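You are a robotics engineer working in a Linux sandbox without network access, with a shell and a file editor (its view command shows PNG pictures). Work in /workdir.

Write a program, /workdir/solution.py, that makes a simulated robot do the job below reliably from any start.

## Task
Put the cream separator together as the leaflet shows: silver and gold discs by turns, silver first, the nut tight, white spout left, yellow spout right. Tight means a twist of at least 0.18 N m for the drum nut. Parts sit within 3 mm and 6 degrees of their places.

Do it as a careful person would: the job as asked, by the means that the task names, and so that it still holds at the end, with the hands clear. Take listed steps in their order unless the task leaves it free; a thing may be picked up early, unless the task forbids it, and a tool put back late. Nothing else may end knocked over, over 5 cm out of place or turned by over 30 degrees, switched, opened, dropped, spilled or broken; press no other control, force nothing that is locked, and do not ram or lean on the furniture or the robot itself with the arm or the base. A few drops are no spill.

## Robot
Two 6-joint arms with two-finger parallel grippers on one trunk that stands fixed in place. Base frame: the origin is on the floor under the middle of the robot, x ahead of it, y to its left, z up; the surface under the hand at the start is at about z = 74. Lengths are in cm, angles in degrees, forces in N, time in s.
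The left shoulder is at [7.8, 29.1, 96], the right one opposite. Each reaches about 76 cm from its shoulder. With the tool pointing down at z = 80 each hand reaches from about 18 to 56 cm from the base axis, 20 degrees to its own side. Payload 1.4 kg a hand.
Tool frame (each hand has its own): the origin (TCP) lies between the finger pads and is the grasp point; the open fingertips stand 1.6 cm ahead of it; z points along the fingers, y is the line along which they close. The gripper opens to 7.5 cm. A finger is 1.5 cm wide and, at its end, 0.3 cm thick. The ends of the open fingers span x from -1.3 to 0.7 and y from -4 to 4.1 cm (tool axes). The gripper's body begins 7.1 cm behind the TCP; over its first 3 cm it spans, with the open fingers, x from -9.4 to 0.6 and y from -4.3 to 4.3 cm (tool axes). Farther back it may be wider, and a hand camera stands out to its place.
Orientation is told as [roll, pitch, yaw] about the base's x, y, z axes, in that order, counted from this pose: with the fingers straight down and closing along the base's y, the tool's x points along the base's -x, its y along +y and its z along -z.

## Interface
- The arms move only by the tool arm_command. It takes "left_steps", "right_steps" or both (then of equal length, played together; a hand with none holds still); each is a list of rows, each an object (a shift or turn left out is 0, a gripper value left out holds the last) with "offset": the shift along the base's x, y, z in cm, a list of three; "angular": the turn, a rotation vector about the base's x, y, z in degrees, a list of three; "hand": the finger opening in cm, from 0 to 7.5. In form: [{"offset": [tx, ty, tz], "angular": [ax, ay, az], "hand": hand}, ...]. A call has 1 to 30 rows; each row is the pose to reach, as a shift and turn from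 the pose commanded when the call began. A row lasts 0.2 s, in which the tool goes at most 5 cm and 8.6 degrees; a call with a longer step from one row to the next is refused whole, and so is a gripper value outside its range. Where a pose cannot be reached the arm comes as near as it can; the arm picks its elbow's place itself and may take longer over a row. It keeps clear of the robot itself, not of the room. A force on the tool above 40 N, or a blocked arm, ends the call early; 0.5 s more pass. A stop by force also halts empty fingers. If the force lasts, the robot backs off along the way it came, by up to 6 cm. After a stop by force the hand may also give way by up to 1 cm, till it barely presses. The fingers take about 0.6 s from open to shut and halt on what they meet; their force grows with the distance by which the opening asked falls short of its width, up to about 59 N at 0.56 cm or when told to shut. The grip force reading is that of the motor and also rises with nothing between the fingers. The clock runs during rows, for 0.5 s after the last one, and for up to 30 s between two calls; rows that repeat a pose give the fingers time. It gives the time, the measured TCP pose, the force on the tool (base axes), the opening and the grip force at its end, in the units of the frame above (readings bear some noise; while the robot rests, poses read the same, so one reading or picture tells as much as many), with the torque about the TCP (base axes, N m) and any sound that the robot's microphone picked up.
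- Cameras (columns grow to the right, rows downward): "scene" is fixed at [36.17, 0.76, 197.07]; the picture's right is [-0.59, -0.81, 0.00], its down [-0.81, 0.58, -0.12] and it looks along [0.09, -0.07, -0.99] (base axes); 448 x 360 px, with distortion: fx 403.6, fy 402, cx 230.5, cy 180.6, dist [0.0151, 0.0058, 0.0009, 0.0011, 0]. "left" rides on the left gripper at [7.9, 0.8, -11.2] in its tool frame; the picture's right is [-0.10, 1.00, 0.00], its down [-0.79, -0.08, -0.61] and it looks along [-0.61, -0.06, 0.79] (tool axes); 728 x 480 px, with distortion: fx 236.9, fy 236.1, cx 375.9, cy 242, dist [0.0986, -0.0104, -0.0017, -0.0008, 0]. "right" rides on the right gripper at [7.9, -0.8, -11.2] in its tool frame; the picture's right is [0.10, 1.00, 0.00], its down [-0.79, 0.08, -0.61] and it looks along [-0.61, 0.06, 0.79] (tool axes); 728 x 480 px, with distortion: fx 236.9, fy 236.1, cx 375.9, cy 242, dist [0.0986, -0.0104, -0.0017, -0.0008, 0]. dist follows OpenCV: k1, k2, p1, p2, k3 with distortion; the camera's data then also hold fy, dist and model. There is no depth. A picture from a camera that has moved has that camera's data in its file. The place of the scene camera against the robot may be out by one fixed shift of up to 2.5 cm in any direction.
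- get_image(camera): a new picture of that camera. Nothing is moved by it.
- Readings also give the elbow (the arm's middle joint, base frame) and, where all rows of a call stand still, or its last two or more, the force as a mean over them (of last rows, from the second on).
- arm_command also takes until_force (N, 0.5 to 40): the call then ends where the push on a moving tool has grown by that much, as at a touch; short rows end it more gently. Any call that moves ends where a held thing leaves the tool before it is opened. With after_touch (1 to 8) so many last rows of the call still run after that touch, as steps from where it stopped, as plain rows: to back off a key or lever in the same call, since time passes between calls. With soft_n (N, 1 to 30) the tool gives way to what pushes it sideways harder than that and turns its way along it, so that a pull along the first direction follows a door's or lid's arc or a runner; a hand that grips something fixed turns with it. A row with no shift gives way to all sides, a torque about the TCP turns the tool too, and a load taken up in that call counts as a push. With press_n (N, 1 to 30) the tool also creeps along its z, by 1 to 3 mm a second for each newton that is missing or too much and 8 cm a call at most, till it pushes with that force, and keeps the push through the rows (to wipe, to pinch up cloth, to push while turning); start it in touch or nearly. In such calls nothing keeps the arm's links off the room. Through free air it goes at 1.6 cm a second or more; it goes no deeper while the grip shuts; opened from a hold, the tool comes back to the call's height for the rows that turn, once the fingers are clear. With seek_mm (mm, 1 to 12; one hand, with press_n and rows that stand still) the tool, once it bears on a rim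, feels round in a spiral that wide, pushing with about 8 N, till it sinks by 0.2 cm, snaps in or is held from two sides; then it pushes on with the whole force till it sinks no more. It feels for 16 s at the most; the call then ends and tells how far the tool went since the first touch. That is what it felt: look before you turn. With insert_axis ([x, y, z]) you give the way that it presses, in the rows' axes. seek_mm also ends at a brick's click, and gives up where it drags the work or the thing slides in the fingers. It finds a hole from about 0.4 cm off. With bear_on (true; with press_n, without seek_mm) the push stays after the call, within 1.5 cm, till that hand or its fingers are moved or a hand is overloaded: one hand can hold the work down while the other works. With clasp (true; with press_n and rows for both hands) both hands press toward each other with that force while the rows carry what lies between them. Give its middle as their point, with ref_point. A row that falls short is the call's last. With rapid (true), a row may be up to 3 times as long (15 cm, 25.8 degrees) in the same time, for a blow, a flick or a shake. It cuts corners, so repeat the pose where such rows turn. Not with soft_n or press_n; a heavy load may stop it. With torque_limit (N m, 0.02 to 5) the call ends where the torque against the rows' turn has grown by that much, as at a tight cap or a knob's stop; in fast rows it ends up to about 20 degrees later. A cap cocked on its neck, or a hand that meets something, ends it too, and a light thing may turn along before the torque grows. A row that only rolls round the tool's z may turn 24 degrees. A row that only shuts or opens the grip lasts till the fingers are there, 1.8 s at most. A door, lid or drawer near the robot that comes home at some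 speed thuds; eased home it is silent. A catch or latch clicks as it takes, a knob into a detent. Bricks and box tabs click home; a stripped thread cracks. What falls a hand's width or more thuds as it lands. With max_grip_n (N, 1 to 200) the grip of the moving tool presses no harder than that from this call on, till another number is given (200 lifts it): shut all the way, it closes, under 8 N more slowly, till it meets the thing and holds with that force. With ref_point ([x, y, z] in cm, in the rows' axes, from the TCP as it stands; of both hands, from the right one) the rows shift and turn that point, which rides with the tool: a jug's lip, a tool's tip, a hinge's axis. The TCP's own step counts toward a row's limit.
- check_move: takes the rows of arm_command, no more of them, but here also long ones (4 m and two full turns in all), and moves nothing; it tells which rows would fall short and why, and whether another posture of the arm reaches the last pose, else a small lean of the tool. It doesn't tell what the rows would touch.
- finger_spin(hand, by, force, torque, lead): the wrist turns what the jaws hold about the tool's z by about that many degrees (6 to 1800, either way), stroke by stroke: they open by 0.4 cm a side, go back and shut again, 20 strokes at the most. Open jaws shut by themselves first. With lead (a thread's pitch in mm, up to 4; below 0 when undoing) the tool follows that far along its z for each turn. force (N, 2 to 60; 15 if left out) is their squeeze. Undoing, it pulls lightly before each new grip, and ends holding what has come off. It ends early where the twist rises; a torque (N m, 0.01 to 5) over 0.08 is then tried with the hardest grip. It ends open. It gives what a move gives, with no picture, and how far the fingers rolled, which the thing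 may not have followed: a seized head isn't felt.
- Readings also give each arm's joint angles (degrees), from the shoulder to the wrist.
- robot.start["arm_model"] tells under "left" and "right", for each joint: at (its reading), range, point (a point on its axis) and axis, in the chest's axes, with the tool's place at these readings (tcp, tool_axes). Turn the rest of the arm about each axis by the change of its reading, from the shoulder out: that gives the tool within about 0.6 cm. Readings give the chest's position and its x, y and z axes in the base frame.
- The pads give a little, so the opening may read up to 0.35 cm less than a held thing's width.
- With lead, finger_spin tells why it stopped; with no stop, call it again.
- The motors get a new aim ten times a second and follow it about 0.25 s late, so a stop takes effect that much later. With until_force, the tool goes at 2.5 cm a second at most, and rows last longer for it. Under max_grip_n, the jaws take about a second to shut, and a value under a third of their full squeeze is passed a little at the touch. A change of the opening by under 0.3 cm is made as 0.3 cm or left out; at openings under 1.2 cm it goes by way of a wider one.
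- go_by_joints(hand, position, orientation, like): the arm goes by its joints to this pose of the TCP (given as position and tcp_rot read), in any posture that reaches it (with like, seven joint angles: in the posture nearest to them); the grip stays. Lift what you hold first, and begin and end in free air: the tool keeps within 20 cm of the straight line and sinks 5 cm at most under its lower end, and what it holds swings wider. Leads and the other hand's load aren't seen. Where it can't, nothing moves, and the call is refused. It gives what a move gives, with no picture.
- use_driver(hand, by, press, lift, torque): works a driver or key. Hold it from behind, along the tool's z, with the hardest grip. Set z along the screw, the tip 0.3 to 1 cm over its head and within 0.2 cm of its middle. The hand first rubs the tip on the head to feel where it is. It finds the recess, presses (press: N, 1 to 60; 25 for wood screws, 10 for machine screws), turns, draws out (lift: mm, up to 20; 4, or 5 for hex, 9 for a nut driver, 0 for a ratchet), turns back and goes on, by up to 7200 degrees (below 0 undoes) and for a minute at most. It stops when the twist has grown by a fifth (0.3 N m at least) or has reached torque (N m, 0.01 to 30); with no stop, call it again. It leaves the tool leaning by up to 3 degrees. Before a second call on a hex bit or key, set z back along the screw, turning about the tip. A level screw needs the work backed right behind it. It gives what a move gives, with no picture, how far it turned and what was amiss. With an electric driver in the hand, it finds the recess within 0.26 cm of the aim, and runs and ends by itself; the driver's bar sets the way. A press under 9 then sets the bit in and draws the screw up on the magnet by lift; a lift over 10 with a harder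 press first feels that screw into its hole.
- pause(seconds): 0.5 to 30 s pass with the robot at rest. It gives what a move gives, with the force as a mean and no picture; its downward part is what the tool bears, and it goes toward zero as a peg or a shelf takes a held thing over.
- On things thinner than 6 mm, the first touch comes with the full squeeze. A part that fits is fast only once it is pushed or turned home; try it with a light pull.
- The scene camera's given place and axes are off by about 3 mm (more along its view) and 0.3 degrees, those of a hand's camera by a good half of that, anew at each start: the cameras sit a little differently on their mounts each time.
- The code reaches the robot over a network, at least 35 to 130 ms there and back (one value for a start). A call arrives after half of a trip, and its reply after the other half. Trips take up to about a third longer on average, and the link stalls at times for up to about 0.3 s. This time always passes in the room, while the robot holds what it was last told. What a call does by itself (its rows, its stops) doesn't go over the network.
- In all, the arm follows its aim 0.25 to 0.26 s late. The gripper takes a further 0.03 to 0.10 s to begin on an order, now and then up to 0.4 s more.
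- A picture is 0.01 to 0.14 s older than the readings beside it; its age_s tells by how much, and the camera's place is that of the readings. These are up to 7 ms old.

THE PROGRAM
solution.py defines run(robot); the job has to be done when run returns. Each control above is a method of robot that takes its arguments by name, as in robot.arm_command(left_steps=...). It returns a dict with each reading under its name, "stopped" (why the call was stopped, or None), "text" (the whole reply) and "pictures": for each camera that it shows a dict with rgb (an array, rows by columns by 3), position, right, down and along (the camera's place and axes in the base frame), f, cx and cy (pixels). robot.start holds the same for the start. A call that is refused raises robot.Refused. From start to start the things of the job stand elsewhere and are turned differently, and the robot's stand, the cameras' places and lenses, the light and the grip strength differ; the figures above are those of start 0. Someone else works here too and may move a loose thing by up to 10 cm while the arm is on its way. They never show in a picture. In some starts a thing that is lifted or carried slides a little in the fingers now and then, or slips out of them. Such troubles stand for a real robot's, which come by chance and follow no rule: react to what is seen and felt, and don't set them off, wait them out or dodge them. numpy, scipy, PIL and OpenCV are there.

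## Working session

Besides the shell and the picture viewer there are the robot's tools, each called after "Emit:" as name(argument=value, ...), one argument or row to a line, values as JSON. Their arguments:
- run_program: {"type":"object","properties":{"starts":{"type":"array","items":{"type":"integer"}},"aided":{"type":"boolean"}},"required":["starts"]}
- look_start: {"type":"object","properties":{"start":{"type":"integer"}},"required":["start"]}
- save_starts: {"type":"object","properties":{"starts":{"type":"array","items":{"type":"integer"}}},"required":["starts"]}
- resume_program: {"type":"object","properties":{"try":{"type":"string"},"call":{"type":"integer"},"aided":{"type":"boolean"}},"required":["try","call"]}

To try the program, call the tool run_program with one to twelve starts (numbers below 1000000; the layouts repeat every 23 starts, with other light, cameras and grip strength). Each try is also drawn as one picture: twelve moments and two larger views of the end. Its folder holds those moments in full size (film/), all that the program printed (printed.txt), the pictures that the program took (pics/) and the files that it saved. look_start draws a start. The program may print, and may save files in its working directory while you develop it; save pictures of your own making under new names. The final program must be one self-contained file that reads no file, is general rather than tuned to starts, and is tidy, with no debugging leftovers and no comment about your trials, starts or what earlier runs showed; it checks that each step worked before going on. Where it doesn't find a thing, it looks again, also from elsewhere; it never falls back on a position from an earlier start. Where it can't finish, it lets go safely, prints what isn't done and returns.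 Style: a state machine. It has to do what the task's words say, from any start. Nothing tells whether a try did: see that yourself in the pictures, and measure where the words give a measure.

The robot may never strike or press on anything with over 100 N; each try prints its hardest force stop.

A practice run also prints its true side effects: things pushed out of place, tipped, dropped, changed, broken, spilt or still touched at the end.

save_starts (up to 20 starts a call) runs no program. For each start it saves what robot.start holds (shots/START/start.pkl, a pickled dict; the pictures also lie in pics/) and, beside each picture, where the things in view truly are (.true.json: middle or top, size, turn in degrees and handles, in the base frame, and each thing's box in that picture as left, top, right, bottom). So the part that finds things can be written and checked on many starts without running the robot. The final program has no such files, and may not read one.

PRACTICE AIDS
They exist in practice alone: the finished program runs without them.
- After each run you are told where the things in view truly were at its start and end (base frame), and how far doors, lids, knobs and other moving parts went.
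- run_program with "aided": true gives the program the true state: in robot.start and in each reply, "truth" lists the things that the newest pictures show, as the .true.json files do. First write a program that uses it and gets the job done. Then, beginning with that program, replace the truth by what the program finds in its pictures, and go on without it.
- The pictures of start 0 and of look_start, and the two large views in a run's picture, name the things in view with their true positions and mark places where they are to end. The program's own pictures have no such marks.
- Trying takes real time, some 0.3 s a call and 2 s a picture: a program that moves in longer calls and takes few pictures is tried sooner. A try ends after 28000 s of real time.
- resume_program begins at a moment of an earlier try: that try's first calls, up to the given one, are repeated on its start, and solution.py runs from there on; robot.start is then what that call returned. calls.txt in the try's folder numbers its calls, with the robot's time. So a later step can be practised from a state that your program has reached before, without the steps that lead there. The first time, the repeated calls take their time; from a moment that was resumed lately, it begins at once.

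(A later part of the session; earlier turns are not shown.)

```bash
cd /workdir; cat src/60_job.py; cat dev/rec.py
```

```text
# ---------------------------------------------------------------- the job

# Where each hand first looks from: the TCP, and the tool's lean, its swing from straight outward and its roll.
SURVEY = {
    "left": [((33, 20, 100), 5, 0, 0), ((29, 40, 99), 0, 0, 0), ((38, 42, 96), 10, 0, 50), ((48, 40, 96), 25, 0, 0),
             ((52, 26, 93), 30, 0, -35), ((42, 26, 93), 5, 0, -60), ((50, 14, 94), 30, 0, 25), ((38, 2, 98), 20, 0, 0),
             ((42, -4, 97), 40, 15, -25)],
    "right": [((32, -24, 100), 5, 0, 0), ((33, -46, 98), 5, 0, 0), ((44, -52, 96), 25, 0, -45), ((54, -48, 96), 35, 0, 0),
              ((58, -32, 92), 35, 0, 35), ((46, -30, 94), 10, 0, 60), ((50, -14, 96), 30, 0, -25), ((38, -8, 100), 15, 0, 0),
              ((42, 0, 97), 40, -15, 25)],
}


class Job:
    """The state machine. Each state is a method that returns the next one."""

    def __init__(self, robot):
        self.robot = robot
        self.arms = self.left, self.right = Arm(robot, "left"), Arm(robot, "right")
        self.arm = None         # the arm that is out; the other one is parked
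        self.loose = []         # the parts on the table
        self.stack = []         # the stand and the parts on it
        self.holders = []       # the pegs that the parts came on
        self.strokes = 0
        self.state = self.survey

    def run(self):
        while self.state:
            try:
                self.state = self.state()
            except (Trouble, self.robot.Refused) as trouble:
                print(f"{self.state.__name__}: {trouble}")
                self.state = self.recover

    # ---- what the states share

    @property
    def stand(self):
        return self.stack[0]

    @property
    def step(self):
        return STEPS[len(self.stack) - 1]

    def things(self, *without):
        return [t for t in self.loose + self.stack if t not in without]

    def bodies(self, *without):
        return [t.body for t in self.things(*without)] + self.holders

    def travel(self, arm, goal, hold=2):
        """Takes an arm to some readings; the other one makes room first."""
        if self.arm not in (arm, None):
            self.park(self.arm)
        self.arm = arm
        stopped = arm.follow(plan_way(arm, goal, self.bodies()), 2.2 if arm.load else 3.0, hold=hold)
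        if stopped:
            raise Trouble(f"the {arm.hand} arm was stopped on its way: {stopped}")

    def park(self, arm):
        self.arm = arm
        self.travel(arm, arm.solve(Pose((28, 44 * arm.side, 103), tool_axes(32 * arm.side, 5))), 0)
        self.arm = None

    def view_of(self, arm, thing, **how):
        """A picture of a thing from a good place."""
        points = thing.pose(thing.shape.skin(14))
        self.travel(arm, plan_vantage(arm, points, self.bodies(), 13 + 1.3 * thing.shape.extent, **how), 3)
        return arm.look()

    # ---- the states

    def survey(self):
        """Looks over the table, finds the parts and calibrates the arms on them."""
        views = []
        self.park(self.right)
        for arm in self.arms:
            for place, tilt, swing, roll in SURVEY[arm.hand]:
                goal = arm.solve(Pose(place, tool_axes(arm.outward(place) + swing, tilt, roll)))
                if goal is not None:
                    self.travel(arm, goal, 3)
                    views.append(arm.look())
            arm.feel_friction()
            arm.find_fingers([view for view in views if view.arm is arm])
        things = work_out(self.arms, views)
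        self.stack = [t for t in things if t.kind == "stand"]
        self.loose = [t for t in things if t.kind != "stand"]
        if not self.stack:
            raise Trouble("the stand wasn't found")
        self.holders = [(HOLDERS[t.kind], Pose([*t.pose.p[:2], REST[t.kind]])) for t in self.loose if t.kind in HOLDERS]
        self.floor = Floor(views, self.stand)
        for thing in things:
            thing.sightings = []
        return self.move_stand

    def move_stand(self):
        """Pulls the stand by its rim toward the place that both hands reach, with the crank at the back."""
        stand, pinch = self.stand, PINCHES["stand"]
        self.strokes += 1
        if np.linalg.norm(stand.pose.p[:2] - self.floor.goal) < 1.2 + 0.2 * self.strokes and abs(stand.pose.yaw) < 3 or self.strokes > 12:
            return self.choose
        self.floor.chart(self.bodies(stand))
        stroke = plan_stroke(self.arms, self.floor, stand, self.bodies(stand))
        if not stroke:
            return self.choose
        arm, grip, poses = stroke
        note('stroke', arm.hand, stand.pose.p, stand.pose.yaw, '->', poses[-1].p, poses[-1].yaw, 'tilt', angle_between(-UP, grip.axis))
        self.reach_for(arm, stand, grip)
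        arm.grip(0, pinch.force)
        self.drag(arm, poses)
        arm.grip(pinch.opening)
        arm.glide(backed(arm.pose, BACK_OFF), 1.5)
        self.find_stand(arm)
        note('stand', stand.pose.p, stand.pose.yaw)
        return self.move_stand

    def drag(self, arm, poses):
        """Draws the pinched stand through some poses. The pull grows with the lag; it lifts a little and holds the stand upright."""
        hold, pull = poses[0].inverse() * arm.pose, np.zeros(3)
        stride = int(np.clip(1.2 / np.linalg.norm((poses[1] * hold).p - (poses[0] * hold).p), 1, 4))
        tools = [pose * hold for pose in poses[::stride]]
        for i in range(1, len(tools) + 3):
            last = min(i, len(tools) - 1)
            force = pull + 8 * unit(tools[last].p - tools[last - 1].p)
            if arm.follow(arm.line(tools[last])[-1:], 1.0, True, np.r_[force + 6 * UP, cross(-3 * UP, force)]):
                break
            miss = (tools[last].p - arm.pose.p) * [1, 1, 0]
            note('  miss', tools[last].p - arm.pose.p, np.degrees(turn_vector(tools[last].R @ arm.pose.R.T)), 'F', arm.force, force, arm.opening, level=1)
            if i >= len(tools) - 1 and np.linalg.norm(miss) < 0.5:
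                break
            pull += 3 * miss
            pull *= min(1, 13 / (np.linalg.norm(pull) + 1e-6))
        moved = arm.pose * hold.inverse()
        dbg=Fit(arm.look(),[(self.stand.shape,Pose())],moved,spread(1,.5,6,6),turned=True,blurs=(8,6,4,3,2,1.3,.9));note('lean in hand',angle_between(UP,dbg.pose.axis),dbg.pose.p,dbg.match)
        upright = Pose(poses[0].p, spin(moved.yaw))
        self.stand.pose = upright.shifted((arm.pose.p - (upright * hold).p + 6 * (UP - moved.axis)) * [1, 1, 0])
        arm.glide(self.stand.pose * hold, 0.6, touching=True)
        note('by hand', self.stand.pose.p, self.stand.pose.yaw, angle_between(UP, moved.axis))

    def find_stand(self, arm):
        """Measures the stand's place and turn anew from two sides."""
        stand, fits = self.stand, []
        for swing in (-35, 35):
            view = self.view_of(arm, stand, swing=swing, rise=35)
            fits.append(refit(view, stand, self.things(), spread(1.5, 0.2, 0.5), 3.0))
        fits = [fit for fit in fits if fit]
        if not fits:
            raise Trouble("the stand isn't where it was pulled to")
        stand.pose = fuse(fits)
        find_turn([(fit.view, Pose(fit.pose.p, stand.pose.R)) for fit in fits], stand, self.things())
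        pose = fuse([Fit(fit.view, [(stand.shape, Pose())], Pose(fit.pose.p, stand.pose.R), spread(0.3, 0.2, 0.3, 3), fit.hiders, True)
                     for fit in fits])
        stand.pose = Pose(pose.p, spin(pose.yaw))

    def reach_for(self, arm, thing, grip):
        """Brings the open fingers round a thing, looking at it on the way."""
        pinch = PINCHES[thing.kind]
        goal = arm.solve(backed(thing.pose * grip, BACK_OFF), 2.5)
        self.travel(arm, goal)
        arm.grip(pinch.opening)
        for back, reach in ((2.8, 1.0), (0, 0)):
            fit = refit(arm.look(), thing, self.things(), spread(0.6, 0.15, 1.5, 2), reach, True)
            if not fit:
                raise Trouble(f"the {thing.kind} isn't where it was")
            note('  seen', thing.kind, fit.pose.p - thing.pose.p, 'm %.2f' % fit.match, 'lean %.1f' % angle_between(fit.pose.axis, UP), level=1)
            thing.pose = fit.pose
            if back:
                arm.settle(backed(thing.pose * grip, back), 0.15)
        stopped = arm.glide(thing.pose * grip, 0.8, touching=True, until_force=14)
        miss = arm.pose.p - (thing.pose * grip).p
        note('  at grip', miss, stopped, level=1)
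        if stopped or np.linalg.norm(miss) > 0.5:
            raise Trouble(f"the fingers didn't get round the {thing.kind}")

    def choose(self):
        """Decides which part comes next, and how it is to be gripped."""
        if len(self.stack) > len(STEPS):
            return self.finish
        parts = [t for t in self.loose if t.kind == self.step.kind]
        if not parts:
            return self.search
        pairs = sorted(itertools.product(self.arms, parts), key=lambda p: np.linalg.norm(p[1].pose.p - p[0].points[0]))
        for arm, thing in pairs:
            grip = plan_grip(arm, thing, self.step, self.stand.pose, self.bodies(), self.bodies(thing))
            if grip:
                self.plan = arm, thing, grip
                note('pick', thing.kind, arm.hand, thing.pose.p, 'tilt', angle_between(-UP, grip.axis))
                return self.pick
        raise Trouble(f"no grip on the {self.step.kind} can be reached")

    def pick(self):
        """Takes the part and lifts it."""
        arm, thing, grip = self.plan
        pinch = PINCHES[thing.kind]
        self.reach_for(arm, thing, grip)
        hold = arm.pose.inverse() * thing.pose
        arm.grip(0, pinch.force)
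        note('  width', arm.opening, level=1)
        if not pinch.width - 0.45 < arm.opening < pinch.width + (0.9 if pinch.offset else 0.25):
            raise Trouble(f"the fingers shut to {arm.opening:.1f} cm on the {thing.kind}")
        self.loose.remove(thing)
        arm.load, arm.hold = thing, hold.shifted([0, grip.inverse().p[1] - hold.p[1], 0])
        self.check_move(arm, arm.glide(arm.pose.shifted(LIFT * UP), 0.7, touching=True))
        self.check_move(arm, arm.glide(arm.pose.shifted(0.3 * UP), hold=2))
        self.sight_load(arm, arm.look(), 0.5)
        return self.carry

    def check_move(self, arm, stopped):
        if stopped:
            raise Trouble(f"the {arm.hand} arm was stopped: {stopped}")

    def sight_load(self, arm, view, reach):
        """Measures how the part sits in the hand."""
        thing = arm.load
        thing.pose = arm.pose * arm.hold
        fit = refit(view, thing, self.stack, spread(0.3, 0.3, 4, 2), reach, True)
        if not fit:
            raise Trouble(f"the {thing.kind} doesn't show in the hand")
        hold = arm.pose.inverse() * fit.pose
        note('  in hand', hold.p - arm.hold.p, np.degrees(turn_vector(hold.R @ arm.hold.R.T)), 'm %.2f w %.0f' % (fit.match, fit.weight), np.sqrt(np.diag(fit.doubt)) * [1, 1, 1, 57, 57, 57], level=1)
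        thing.pose, arm.hold = fit.pose, hold

    def sight_stack(self, view, kinds, hiders=(), reach=0.0):
        """Where the stand is by the look of some parts of the stack. The stack's parts are shifted there."""
        back = self.stand.pose.inverse()
        seen = [t for t in self.stack if t.kind in kinds]
        hiders = [t.body for t in self.stack if t not in seen] + list(hiders)
        guess = self.stand.pose
        if reach:
            others = hiders + [t.body for t in seen[1:]]
            guess = guess.shifted(align(view, *seen[0].body, reach, 0.5, others)[0].p - seen[0].pose.p)
        fit = Fit(view, [(t.shape, back * t.pose) for t in seen], guess, spread(0.5, 0.2, 0.3), hiders)
        note('  stack', fit.pose.p - self.stand.pose.p, 'lean %.1f m %.2f w %.0f' % (angle_between(UP, fit.pose.axis), fit.match, fit.weight), np.sqrt(np.diag(fit.doubt))[:3], level=1)
        if fit.match < 0.35:
            raise Trouble("the stack isn't where it was")
        shift = (fit.pose * back)(seen[0].pose(seen[0].shape.middle)) - seen[0].pose(seen[0].shape.middle)
        for thing in self.stack:
            thing.pose = thing.pose.shifted(shift * [1, 1, 0])
        return fit.pose

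    def tool_for(self, height):
        """The tool's pose that holds the part on the stack's axis at some height."""
        return self.axis * Pose(UP * height, spin(self.turn)) * self.arm.hold.inverse()

    def carry(self):
        """Brings the part over the stack."""
        arm, step = self.arm, self.step
        setting = plan_setting(arm, step, arm.hold, self.stand.pose, self.bodies())
        if not setting:
            raise Trouble(f"the {step.kind} can't be set down as it is held")
        self.axis, self.turn = self.stand.pose, setting[1]
        self.travel(arm, arm.solve(self.tool_for(step.entry + HOVER)))
        return self.line_up

    def line_up(self):
        """Corrects the hand until one picture shows the part on the stack's axis."""
        arm, step = self.arm, self.step
        for attempt in range(4):
            view = arm.look()
            self.sight_load(arm, view, 0.0 if attempt else 0.6)
            self.axis = self.sight_stack(view, step.bases, [arm.load.body], 0.0 if attempt else 0.8)
            seen = self.axis.inverse() * arm.load.pose
            note('  lined', seen.p - UP * (step.entry + HOVER), 'lean', angle_between(UP, seen.axis), level=1)
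            arm.settle(self.tool_for(step.entry + HOVER), point=arm.hold.p)
            if np.hypot(*seen.p[:2]) < 0.15 and angle_between(UP, seen.axis) < 2:
                break
        return self.lower

    def lower(self):
        """Lowers the part onto its seat, by feel."""
        arm, step = self.arm, self.step
        height, end = step.entry + HOVER, step.seat + (step.drop or -1.0)
        while height > end + 0.01:
            height = max(height - (1.2 if height > step.seat + 2 else 0.4), end)
            self.check_move(arm, arm.glide(self.tool_for(height), 0.5, touching=True))
            reached = (self.axis.inverse() * arm.pose)(arm.hold.p)
            note('  low %.2f' % height, reached, arm.force, level=1)
            if reached[2] - height > 0.45:
                break
        note('lowered', step.kind, reached, 'seat', step.seat)
        self.reached = reached[2]
        return self.let_go

    def let_go(self):
        """Opens the fingers and draws the hand back."""
        arm, thing = self.arm, self.arm.load
        arm.follow([arm.q], touching=True)
        thing.pose = self.stand.pose * Pose(UP * min(self.reached, self.step.seat) if self.step.drop else UP * self.reached, spin(self.turn))
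        arm.grip(min(PINCHES[thing.kind].width + 1.2, 7.5))
        arm.load = None
        self.stack.append(thing)
        self.check_move(arm, arm.glide(backed(arm.pose, 5.0), 1.2, hold=2))
        return self.check

    def check(self):
        """Looks whether the part sits where it belongs."""
        arm, thing = self.arm, self.stack[-1]
        step = STEPS[len(self.stack) - 2]
        view = arm.look()
        axis = self.sight_stack(view, step.bases)
        fit = Fit(view, [(thing.shape, Pose())], axis * self.stand.pose.inverse() * thing.pose, spread(0.1, 0.4, 2, 3), [t.body for t in self.stack[:-1]], True)
        seen = axis.inverse() * fit.pose
        note('placed', thing.kind, seen.p, 'lean %.1f yaw %.0f m %.2f' % (angle_between(UP, seen.axis), seen.yaw, fit.match))
        thing.pose = self.stand.pose * Pose(UP * seen.p[2], spin(seen.yaw))
        return self.choose

    def search(self):
        return None

    def finish(self):
        return None

    def recover(self):
        return None


def run(robot):
    Job(robot).run()


import pickle, time, os, sys, glob, traceback, types
np.set_printoptions(suppress=True, linewidth=200, precision=2)
LOG=open('log.txt','w')
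def note(*a,level=0):
    s=' '.join('%.2f'%x if isinstance(x,float) else str(x) for x in a)
    LOG.write('%d %s\n'%(len(REC.log)+REC.base,s));LOG.flush()
    if level==0: print(s)
class Rec:
    """dev only: records calls and pictures"""
    def __init__(s, robot):
        s.r=robot; s.start=robot.start; s.Refused=robot.Refused; s.log=[]; s.pics=[]; s.last=robot.start; s.base=0
    def __getattr__(s, name):
        def f(**k):
            r=getattr(s.r,name)(**k)
            if 'left_position' in r: s.last=r
            s.log.append((name,k,{a:b for a,b in r.items() if a!='pictures'}))
            if name=='get_image': s.pics.append(dict(cam=k['camera'],pic=r['pictures'][k['camera']],truth=r.get('truth'),call=len(s.log)+s.base,read={a:b for a,b in s.last.items() if a not in('pictures','truth')}))
            return r
        return f
    def save(s, **more):
        pickle.dump(dict(log=s.log,pics=s.pics,start=s.start,**more),open('data.pkl','wb'))
class Pk(pickle.Pickler):
    def persistent_id(s,o):
        if o is REC: return 'robot'
        if isinstance(o,type) and o.__name__ in CLASSES: return 'c:'+o.__name__
        if isinstance(o,Shape):
            for k,v in SHAPES.items():
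                if v is o: return 's:'+k
            for k,v in HOLDERS.items():
                if v is o: return 'h:'+k
class Upk(pickle.Unpickler):
    def persistent_load(s,i):
        return REC if i=='robot' else globals()[i[2:]] if i[0]=='c' else (SHAPES if i[0]=='s' else HOLDERS)[i[2:]]
CLASSES=('Job','Arm','Thing','Pose','View','Floor','Fit','Trace','Sighting','Step','Pinch')
_look=Arm.look
def look(self):
    v=_look(self);p=REC.pics[-1];p.update(pose=(v.pose.p,v.pose.R),tool=(self.pose.p,self.pose.R),opening=self.opening,state=JOB.state.__name__,n=len(JOB.stack),
        things=[(t.kind,t.pose.p,t.pose.R) for t in JOB.things()],held=self.load and (self.load.kind,self.hold.p,self.hold.R));v.index=len(REC.pics)-1
    return v
Arm.look=look
_fit=Fit.__init__
def fitinit(self,view,group,*a,**k):
    _fit(self,view,group,*a,**k)
    if hasattr(view,'index') and JOB.state.__name__!='survey': REC.pics[view.index].setdefault('fits',[]).append((round(self.match,2),np.vstack([t.pixels for t in self.traces]).astype(np.float32)))
Fit.__init__=fitinit
RESUME=None;STOP=None;HOOK=None
def run(robot):
    global REC,JOB
    REC=Rec(robot)
    if RESUME:
        f=glob.glob('/workdir/runs/%s*/ck_%d.pkl'%RESUME)[0];JOB=Upk(open(f,'rb')).load();REC.base=RESUME[1]
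    else: JOB=Job(REC)
    job=JOB
    if HOOK: HOOK(job)
    _set=Job.__setattr__
    def setter(self,k,v):
        _set(self,k,v)
        if k=='state' and v:
            n=len(REC.log)+REC.base;Pk(open('ck_%d.pkl'%n,'wb')).dump(self);note('STATE',v.__name__,len(self.stack),'pic',len(REC.pics),level=1)
            if STOP and STOP(self): _set(self,k,None)
    Job.__setattr__=setter
    try: job.run()
    except Exception: print(traceback.format_exc()[-900:])
    REC.save();print('calls',len(REC.log),'pics',len(REC.pics),'cpu %.0f'%time.process_time())
```

```bash
cd /workdir; cat src/10_vision.py
```

```text
# ---------------------------------------------------------------- pictures and edge fitting

# Outline of the left hand in its own picture, shut and wide open; the right hand is its mirror image.
FINGER_OUTLINES = np.array([
    [[[375, 209], [380, 225], [385, 330], [313, 330], [317, 300], [365, 238]],
     [[314, 214], [320, 228], [319, 360], [207, 328], [215, 313], [288, 243]]],
    [[[378, 209], [372, 222], [372, 330], [445, 330], [432, 287], [388, 237]],
     [[441, 203], [438, 215], [449, 330], [577, 330], [540, 292], [470, 238]]]], float)
PALM_OUTLINE = np.array([[205, 318], [585, 305], [585, 480], [205, 480]], float)


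class View:
    """One picture with its lens and the pose of its camera (x right, y down, z along)."""

    def __init__(self, picture, hand=None, opening=None):
        self.rgb = np.ascontiguousarray(picture["rgb"])
        self.focal = np.array([picture["f"], picture.get("fy", picture["f"])], float)
        self.centre = np.array([picture["cx"], picture["cy"]], float)
        self.dist = np.array(picture.get("dist", np.zeros(5)), float)
        self.pose = Pose(picture["position"], squared_up([picture["right"], picture["down"], picture["along"]]))
        self.size = np.array(self.rgb.shape[1::-1])
        self.white = max(float(np.percentile(self.rgb[::4, ::4, 1], 90)), 100.0)
        r, g, b = cv2.split(cv2.GaussianBlur(self.rgb.astype(np.float32), (0, 0), 0.5) / self.white)
        self.tone = cv2.merge([(r + g + b) / 3, 0.9 * (r - g), 0.7 * ((r + g) / 2 - b)])
        self.free = np.ones(self.rgb.shape[:2], np.uint8)
        if hand:
            for outline in [f[0] + opening / 7.5 * (f[1] - f[0]) for f in FINGER_OUTLINES] + [PALM_OUTLINE]:
                outline = outline if hand == "left" else outline * [-1, 1] + [2 * self.centre[0], 0]
                cv2.fillPoly(self.free, [np.round(outline).astype(np.int32)], 0)
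            self.free = cv2.erode(self.free, np.ones((9, 9), np.uint8))
        self.free[:3], self.free[-3:], self.free[:, :3], self.free[:, -3:] = 0, 0, 0, 0
        self.likenesses = {}

    @cached_property
    def hues(self):
        """Logarithms of red to green, of blue to green and of the brightness."""
        r, g, b = cv2.split(cv2.GaussianBlur(self.rgb.astype(np.float32), (0, 0), 1.0) + 4)
        return np.log(r / g), np.log(b / g), np.log((r + g + b) / 3 / self.white)

    @cached_property
    def grain(self):
        """At each pixel, the doubled direction of the edge there; its length tells how clear the edge is."""
        gx, gy = (cv2.Sobel(self.tone, cv2.CV_32F, *d, scale=1.5 / 8) for d in ((1, 0), (0, 1)))
        xx, xy, yy = (gx * gx).sum(2), (gx * gy).sum(2), (gy * gy).sum(2)
        energy = xx + yy + (0.07 * (self.tone[..., 0] + 0.2)) ** 2
        return cv2.GaussianBlur(np.dstack([xx - yy, 2 * xy]) / energy[..., None], (0, 0), 0.8)

    def likeness(self, colour):
        """How well each pixel keeps within a colour's three ranges of hues, from 0 to 1."""
        if colour not in self.likenesses:
            out = 1.0
            for hue, (low, high), soft in zip(self.hues, colour, (0.08, 0.12, 0.3)):
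                out = out * np.clip(0.5 + np.minimum(hue - low, high - hue) / (2 * soft), 0, 1)
            self.likenesses[colour] = out.astype(np.float32)
        return self.likenesses[colour]

    def project(self, points):
        """Pixels of points in the base frame; what lies outside the lens's field gets a far pixel."""
        c = (points - self.pose.p) @ self.pose.R
        depth = np.maximum(c[..., 2], 1e-3)
        x, y = c[..., 0] / depth, c[..., 1] / depth
        r2 = np.minimum(x * x + y * y, 4.0)
        k1, k2, p1, p2, k3 = self.dist
        k = 1 + r2 * (k1 + r2 * (k2 + r2 * k3))
        uv = np.stack([x * k + 2 * p1 * x * y + p2 * (r2 + 2 * x * x),
                       y * k + 2 * p2 * x * y + p1 * (r2 + 2 * y * y)], -1)
        return np.where(r2[..., None] < 4.0, uv * self.focal + self.centre, -1e3)

    def sees(self, pixels):
        i = np.clip(np.round(pixels).astype(int), 0, self.size - 1)
        return self.free[i[..., 1], i[..., 0]] > 0

    def pixel_size(self, point):
        """About how many centimetres a pixel spans at that point."""
        return max((point - self.pose.p) @ self.pose.axis, 4.0) / self.focal[0]

    @staticmethod
    def lookup(image, pixels):
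        """Bilinear values of an image at an array of pixels of any shape."""
        flat = pixels.reshape(-1, 2)
        padded = np.zeros((len(flat) // 512 * 512 + 512, 2), np.float32)
        padded[:len(flat)] = flat
        out = cv2.remap(image, padded.reshape(-1, 512, 2), None, cv2.INTER_LINEAR, borderMode=cv2.BORDER_REPLICATE)
        return out.reshape(len(padded), -1)[:len(flat)].reshape(pixels.shape[:-1] + image.shape[2:])

    def share(self, colour, points):
        """The mean likeness to a colour over the last axis of some points, and the part of them in sight."""
        pixels = self.project(points)
        seen = self.sees(pixels)
        return (self.lookup(self.likeness(colour), pixels) * seen).sum(-1) / (seen.sum(-1) + 1e-6), seen.mean(-1)

    def edge_peaks(self, pixels, normals, reach):
        """For each point: the offsets of the edges along its normal, and how telling each is (0 to 1)."""
        s = np.arange(-reach - 1.5, reach + 1.6, 0.5)
        line = pixels[:, None] + s[:, None] * normals[:, None]
        side = 1.2 * normals[:, None, ::-1] * [1, -1]
        tone = sum(self.lookup(self.tone, line + k * side) for k in (-1, 0, 1)) / 3
        step = np.linalg.norm(tone[:, 3:] - tone[:, :-3], axis=2)
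        clear = self.sees(line)
        a, b, c = step[:, :-2], step[:, 1:-1], step[:, 2:]
        peak = (b > a) & (b >= c) & clear[:, 4:-1] & clear[:, 1:-4]
        offsets = (s[4:-1] + s[1:-4]) / 2 + 0.25 * (a - c) / np.minimum(a - 2 * b + c, -1e-6) * peak
        faint = 0.06 * ((tone[:, 4:-1, 0] + tone[:, 1:-4, 0]) / 2 + 0.2)
        return offsets, peak * b * b / (b * b + faint * faint)

    def edge_score(self, points, tangents, weights):
        """How well edges through the points, along the tangents, fit the picture; sums over the last axis."""
        pixels = self.project(points)
        t = self.project(points + 0.02 * tangents) - pixels
        t /= np.linalg.norm(t, axis=-1, keepdims=True) + 1e-9
        facing = np.stack([t[..., 1] ** 2 - t[..., 0] ** 2, -2 * t[..., 0] * t[..., 1]], -1)
        weights = weights * self.sees(pixels)
        return (weights * (self.lookup(self.grain, pixels) * facing).sum(-1)).sum(-1), weights.sum(-1)


class Shape:
    """A body of revolution, by a closed profile of (radius, height, weight of the edge at that corner).

    Lines (start, end, weight) and rods (start, end, radius, weight) are what tells its turn about its axis."""

    def __init__(self, profile, colour=None, lines=(), rods=(), period=360.0):
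        self.profile = np.array(profile, float)
        self.colour, self.period = colour, period
        self.lines = [(np.array(a, float), np.array(b, float), w) for a, b, w in lines]
        self.rods = [(np.array(a, float), np.array(b, float), r, w) for a, b, r, w in rods]
        self.radius, self.height = self.profile[:, :2].max(0)
        self.middle = UP * self.height / 2
        self.extent = max([np.hypot(self.radius, self.height / 2)] + [np.linalg.norm(b - self.middle) + r for _, b, r, _ in self.rods])

    def skin(self, count):
        """Points spread evenly over the surface."""
        corners = self.profile[:, :2]
        areas = np.linalg.norm(np.diff(corners, axis=0), axis=1) * (corners[1:, 0] + corners[:-1, 0])
        edges = np.r_[0, np.cumsum(areas)] / areas.sum()
        r, z = (np.interp((np.arange(count) + 0.5) / count, edges, c) for c in corners.T)
        a = 2.39996 * np.arange(count)
        return np.c_[r * np.cos(a), r * np.sin(a), z]

    @cached_property
    def balls(self):
        """Centres and radii of small balls that stand for the body when it is carried."""
        out = [np.c_[self.skin(160), np.zeros(160)]]
        out += [np.c_[np.linspace(a, b, 6), np.full(6, r)] for a, b, r, _ in self.rods]
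        return np.vstack(out)

    @cached_property
    def distance_map(self):
        solid = np.zeros((int(20 * (self.height + 4)), int(20 * (self.radius + 2))), np.uint8)
        cv2.fillPoly(solid, [np.round(20 * (self.profile[:, :2] + [0, 2])).astype(np.int32)], 1)
        return (cv2.distanceTransform(1 - solid, cv2.DIST_L2, 5) - cv2.distanceTransform(solid, cv2.DIST_L2, 5)) / 20

    def distance(self, points):
        """Signed distance of points in the body's frame from its surface."""
        place = np.stack([np.hypot(points[..., 0], points[..., 1]), points[..., 2] + 2], -1)
        inside = np.clip(place, 0, [self.radius + 1.9, self.height + 3.9])
        out = View.lookup(self.distance_map, 20 * inside) + 0.8 * np.linalg.norm(place - inside, axis=-1)
        for a, b, r, _ in self.rods:
            u = np.clip((points - a) @ (b - a) / ((b - a) @ (b - a)), 0, 1)
            out = np.minimum(out, np.linalg.norm(points - a - u[..., None] * (b - a), axis=-1) - r)
        return out

    def hides(self, eye, points):
        """Which points lie behind the body as seen from the eye (all in the body's frame)."""
        (r0, z0), (r1, z1) = self.profile[:, :2].T, np.roll(self.profile[:, :2], -1, 0).T
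        z1 = np.where(abs(z1 - z0) < 1e-3, z0 + 1e-3, z1)
        d = unit(eye - points)
        slope = (r1 - r0) / (z1 - z0)
        r = r0 + slope * (points[:, 2:] - z0)
        dr = slope * d[:, 2:]
        a = (d[:, :2] ** 2).sum(1)[:, None] - dr * dr
        b = (d[:, :2] * points[:, :2]).sum(1)[:, None] - r * dr
        c = (points[:, :2] ** 2).sum(1)[:, None] - r * r
        det = b * b - a * c
        root = np.sqrt(np.maximum(det, 0))
        far = np.linalg.norm(eye - points, axis=1)[:, None]
        hidden = np.zeros(len(points), bool)
        for sign in (-1, 1):
            t = (-b + sign * root) / np.where(abs(a) < 1e-9, 1e-9, a)
            u = (points[:, 2:] + t * d[:, 2:] - z0) / (z1 - z0)
            hidden |= ((det > 0) & (t > 0.08) & (t < far) & (u >= 0) & (u <= 1)).any(1)
        return hidden

    @staticmethod
    def stroke(a, b, weight, spacing, place=-1.0):
        n = int(np.clip(np.linalg.norm(b - a) / spacing, 2, 40))
        u = (np.arange(n)[:, None] + 0.5) / n
        return np.c_[a + u * (b - a), np.tile(np.r_[unit(b - a), weight], (n, 1)), place + u]

    def round_edges(self, eye, spacing):
        found = []
        far, bearing = np.hypot(eye[0], eye[1]), np.arctan2(eye[1], eye[0])
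        for i, (r, z, weight) in enumerate(self.profile):
            if weight > 0:
                n = int(np.clip(2 * np.pi * r / spacing, 12, 140))
                a = bearing + (np.arange(n) + 0.5) * 2 * np.pi / n
                c, s, one = np.cos(a), np.sin(a), np.ones(n)
                found.append(np.c_[r * c, r * s, z * one, -s, c, 0 * one, weight * one, i * one])
            r1, z1 = self.profile[(i + 1) % len(self.profile), :2]
            grazing = (r - (r1 - r) / (z1 - z) * (z - eye[2])) / (far + 1e-6) if z1 - z > 0.35 else 1.0
            if abs(grazing) < 0.97:
                for a in np.degrees(bearing + np.array([-1, 1]) * np.arccos(grazing)):
                    found.append(self.stroke(r * level(a) + z * UP, r1 * level(a) + z1 * UP, 1.0, spacing, i))
        return found

    def straight_edges(self, eye, spacing):
        found = [self.stroke(a, b, weight, spacing) for a, b, weight in self.lines]
        for a, b, r, weight in self.rods:
            side = r * unit(np.cross(b - a, eye - a))
            found += [self.stroke(a + k * side, b + k * side, weight, spacing) for k in (-1, 1) if weight]
        return found

    def outline(self, eye, spacing, round_edges=True, straight_edges=False):
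        """Points, tangents, weights and profile places of the edges that show from the eye."""
        found = np.vstack([np.zeros((0, 8))] + (self.round_edges(eye, spacing) if round_edges else [])
                          + (self.straight_edges(eye, spacing) if straight_edges else []))
        found = found[~self.hides(eye, found[:, :3] + 0.01 * unit(found[:, :3] * [1, 1, 0] + 1e-9))]
        return found[:, :3], found[:, 3:6], found[:, 6], found[:, 7]


class Trace:
    """A body's expected edges in one view, and the picture's edges near them."""

    def __init__(self, view, shape, pose, reach, hiders=(), turned=False):
        spacing = 4.0 * view.pixel_size(pose(shape.middle))
        local, tangents, weights, places = shape.outline(pose.inverse()(view.pose.p), spacing, True, turned)
        points = pose(local)
        pixels = view.project(points)
        along = view.project(pose(local + 0.02 * tangents)) - pixels
        keep = view.sees(pixels) & (np.linalg.norm(along, axis=1) > 0.016 / spacing)
        for other, other_pose in hiders:
            back = other_pose.inverse()
            keep[keep] = ~other.hides(back(view.pose.p), back(points[keep]))
        self.shown = weights[keep].sum() / (weights.sum() + 1e-9)
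        self.points, self.pixels, self.weights, self.places = points[keep], pixels[keep], weights[keep], places[keep]
        normals = unit(along[keep])[:, ::-1] * [1, -1]
        moved = view.project(self.points[:, None] + 0.01 * np.eye(3)) - self.pixels[:, None]
        self.slope = np.einsum("nij,nj->ni", moved, normals) / 0.01
        self.offsets, self.telling = view.edge_peaks(self.pixels, normals, reach)

    def jacobian(self, about):
        """Pixels along each normal per shift of the body and per turn of it about a point."""
        return np.c_[self.slope, np.cross(self.points - about, self.slope)]

    def pull(self, shift, blur):
        """Where the nearby edges draw each point, and how firmly."""
        w = self.telling * np.exp(-0.5 * ((self.offsets - shift[:, None]) / blur) ** 2)
        total = w.sum(1)
        return (w * self.offsets).sum(1) / (total + 1e-9), self.weights * total / (total + 0.25)

    def hits(self):
        """The weight of the expected edges that the picture shows."""
        return float(self.weights @ (self.telling * np.exp(-0.5 * (self.offsets / 0.8) ** 2)).max(1, initial=0))


def spread(across, up, lean, turn_=0.1):
    """Covariance of a pose from how far it may be off: level and upright (cm), lean and turn (degrees)."""
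    return np.diag(np.r_[across, across, up, np.radians([lean, lean, turn_])] ** 2)


class Fit:
    """A rigid group of bodies [(shape, pose in the group)], moved from a guess onto a picture's edges."""

    def __init__(self, view, group, guess, doubt, hiders=(), turned=False, blurs=(2.0, 1.3, 0.9, 0.8), expected=None):
        self.view, self.group, self.hiders, self.turned, self.pose = view, group, list(hiders), turned, guess
        expected = expected or guess
        prior = np.linalg.inv(doubt)
        for blur in blurs:
            traces = self.trace(2.5 * blur + 0.5)
            slopes = [t.jacobian(self.pose.p) for t in traces]
            off = np.r_[self.pose.p - expected.p, turn_vector(self.pose.R @ expected.R.T)]
            trust = 1 / blur ** 2 / (1 + sum(t.weights.sum() for t in traces) / 150)
            step = np.zeros(6)
            for _ in range(4):
                self.information, pull = np.zeros((6, 6)), -prior @ off
                for t, J in zip(traces, slopes):
                    aim, w = t.pull(J @ step, blur)
                    self.information += trust * J.T @ (J * w[:, None])
                    pull += trust * J.T @ (w * aim)
                step = np.linalg.solve(self.information + prior, pull)
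            self.pose = Pose(self.pose.p + step[:3], turn(step[3:]) @ self.pose.R)
        self.doubt = np.linalg.inv(self.information + prior)
        self.traces = self.trace(2.0)
        self.weight = sum(t.weights.sum() for t in self.traces)
        self.match = sum(t.hits() for t in self.traces) / (self.weight + 5.0)
        self.shown = self.traces[0].shown

    def trace(self, reach):
        bodies = [(shape, self.pose * place) for shape, place in self.group]
        return [Trace(self.view, *body, reach, self.hiders + [b for b in bodies if b is not body], self.turned)
                for body in bodies]


def align(view, shape, pose, reach, depth, hiders=()):
    """The pose shifted across the line of sight and along it to where the edges fit best, and that score."""
    sight = unit(pose(shape.middle) - view.pose.p)
    size = view.pixel_size(pose(shape.middle))
    across = unit(np.cross(sight, view.pose.R[:, 1]))
    s = np.arange(-np.ceil(reach / size / 1.3), np.ceil(reach / size / 1.3) + 1) * size * 1.3
    shifts = (s[:, None, None] * across + s[None, :, None] * np.cross(sight, across)).reshape(-1, 3)
    shifts = shifts[np.linalg.norm(shifts, axis=1) < reach + size]
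    stride = 1.5 * size * np.linalg.norm(pose.p - view.pose.p) / max(shape.radius, shape.height / 2)
    spacing = max(5 * size, 0.12 * shape.radius)
    local, tangents, weights, _ = shape.outline(pose.inverse()(view.pose.p), spacing)
    points, keep = pose(local), np.ones(len(local), bool)
    for other, other_pose in hiders:
        keep &= ~other.hides(other_pose.inverse()(view.pose.p), other_pose.inverse()(points))
    points, tangents, weights = points[keep], tangents[keep] @ pose.R.T, weights[keep]
    t = view.project(points + 0.02 * tangents) - view.project(points)
    t /= np.linalg.norm(t, axis=1, keepdims=True) + 1e-9
    facing = np.c_[t[:, 1] ** 2 - t[:, 0] ** 2, -2 * t[:, 0] * t[:, 1]]
    best = (-1.0, np.zeros(3))
    for along in stride * np.arange(-np.round(depth / stride), np.round(depth / stride) + 1):
        moves = shifts + along * sight
        pixels = view.project(points + moves[:, None])
        w = weights * view.sees(pixels)
        score = (w * (view.lookup(view.grain, pixels) * facing).sum(2)).sum(1) / (w.sum(1) + 0.2 * weights.sum() + 1)
        best = max(best, (score.max(), moves[score.argmax()]), key=lambda b: b[0])
    return pose.shifted(best[1]), best[0]


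def turn_scores(view, shape, pose, turns, hiders=()):
    """Evidence in one picture for each of some turns (degrees) of a body about its own axis."""
    scores = []
    for angle in turns:
        turned = pose * Pose(R=spin(angle))
        local, tangents, weights, _ = shape.outline(turned.inverse()(view.pose.p), 0.3, False, True)
        points = turned(local)
        for other, other_pose in hiders:
            weights = weights * ~other.hides(other_pose.inverse()(view.pose.p), other_pose.inverse()(points))
        total, weight = view.edge_score(points, tangents @ turned.R.T, weights)
        scores.append(total - 0.15 * weight)
    return np.array(scores)


def colour_peaks(view, shape, rest, area, count):
    """The places in an area (x and y limits) where a body resting as given would best cover its colour."""
    step = float(np.clip(0.2 * shape.radius, 0.4, 0.9))
    x, y = np.meshgrid(np.arange(*area[0], step), np.arange(*area[1], step))
    places = np.stack([x, y, 0 * x], -1)
    middles = places + rest(shape.middle)
    near = view.sees(view.project(middles)) & (np.linalg.norm(middles - view.pose.p, axis=2) < 32 + 4 * shape.radius)
    score = np.zeros(x.shape, np.float32)
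    score[near], seen = view.share(shape.colour, places[near][:, None] + rest(0.9 * (shape.skin(36) - shape.middle) + shape.middle))
    near[near] = (score[near] > 0.3) & (seen > 0.55)
    score[~near] = 0
    skin = rest(shape.skin(36)) - rest(shape.middle)
    sight = unit(middles[near] - view.pose.p)[:, None]
    flat = skin - (skin * sight).sum(2, keepdims=True) * sight
    across = unit(np.cross(sight, UP))
    a = np.radians(np.arange(0, 360, 30))[:, None]
    ways = np.cos(a) * across + np.sin(a) * np.cross(sight, across)
    halo = ways * (np.einsum("nkj,nmj->nkm", ways, flat).max(2, keepdims=True) * 1.1 + 0.6)
    score[near] -= 0.6 * view.share(shape.colour, middles[near][:, None] + halo)[0]
    window = np.ones((2 * int(0.8 * shape.radius / step) + 1,) * 2, np.uint8)
    score += 1e-5 * np.random.default_rng(0).random(score.shape).astype(np.float32)
    peaks = np.argwhere((score == cv2.dilate(score, window)) & (score > 0.2))
    return [rest.shifted(places[i, j]) for i, j in sorted(peaks, key=lambda p: -score[p[0], p[1]])[:count]]
```

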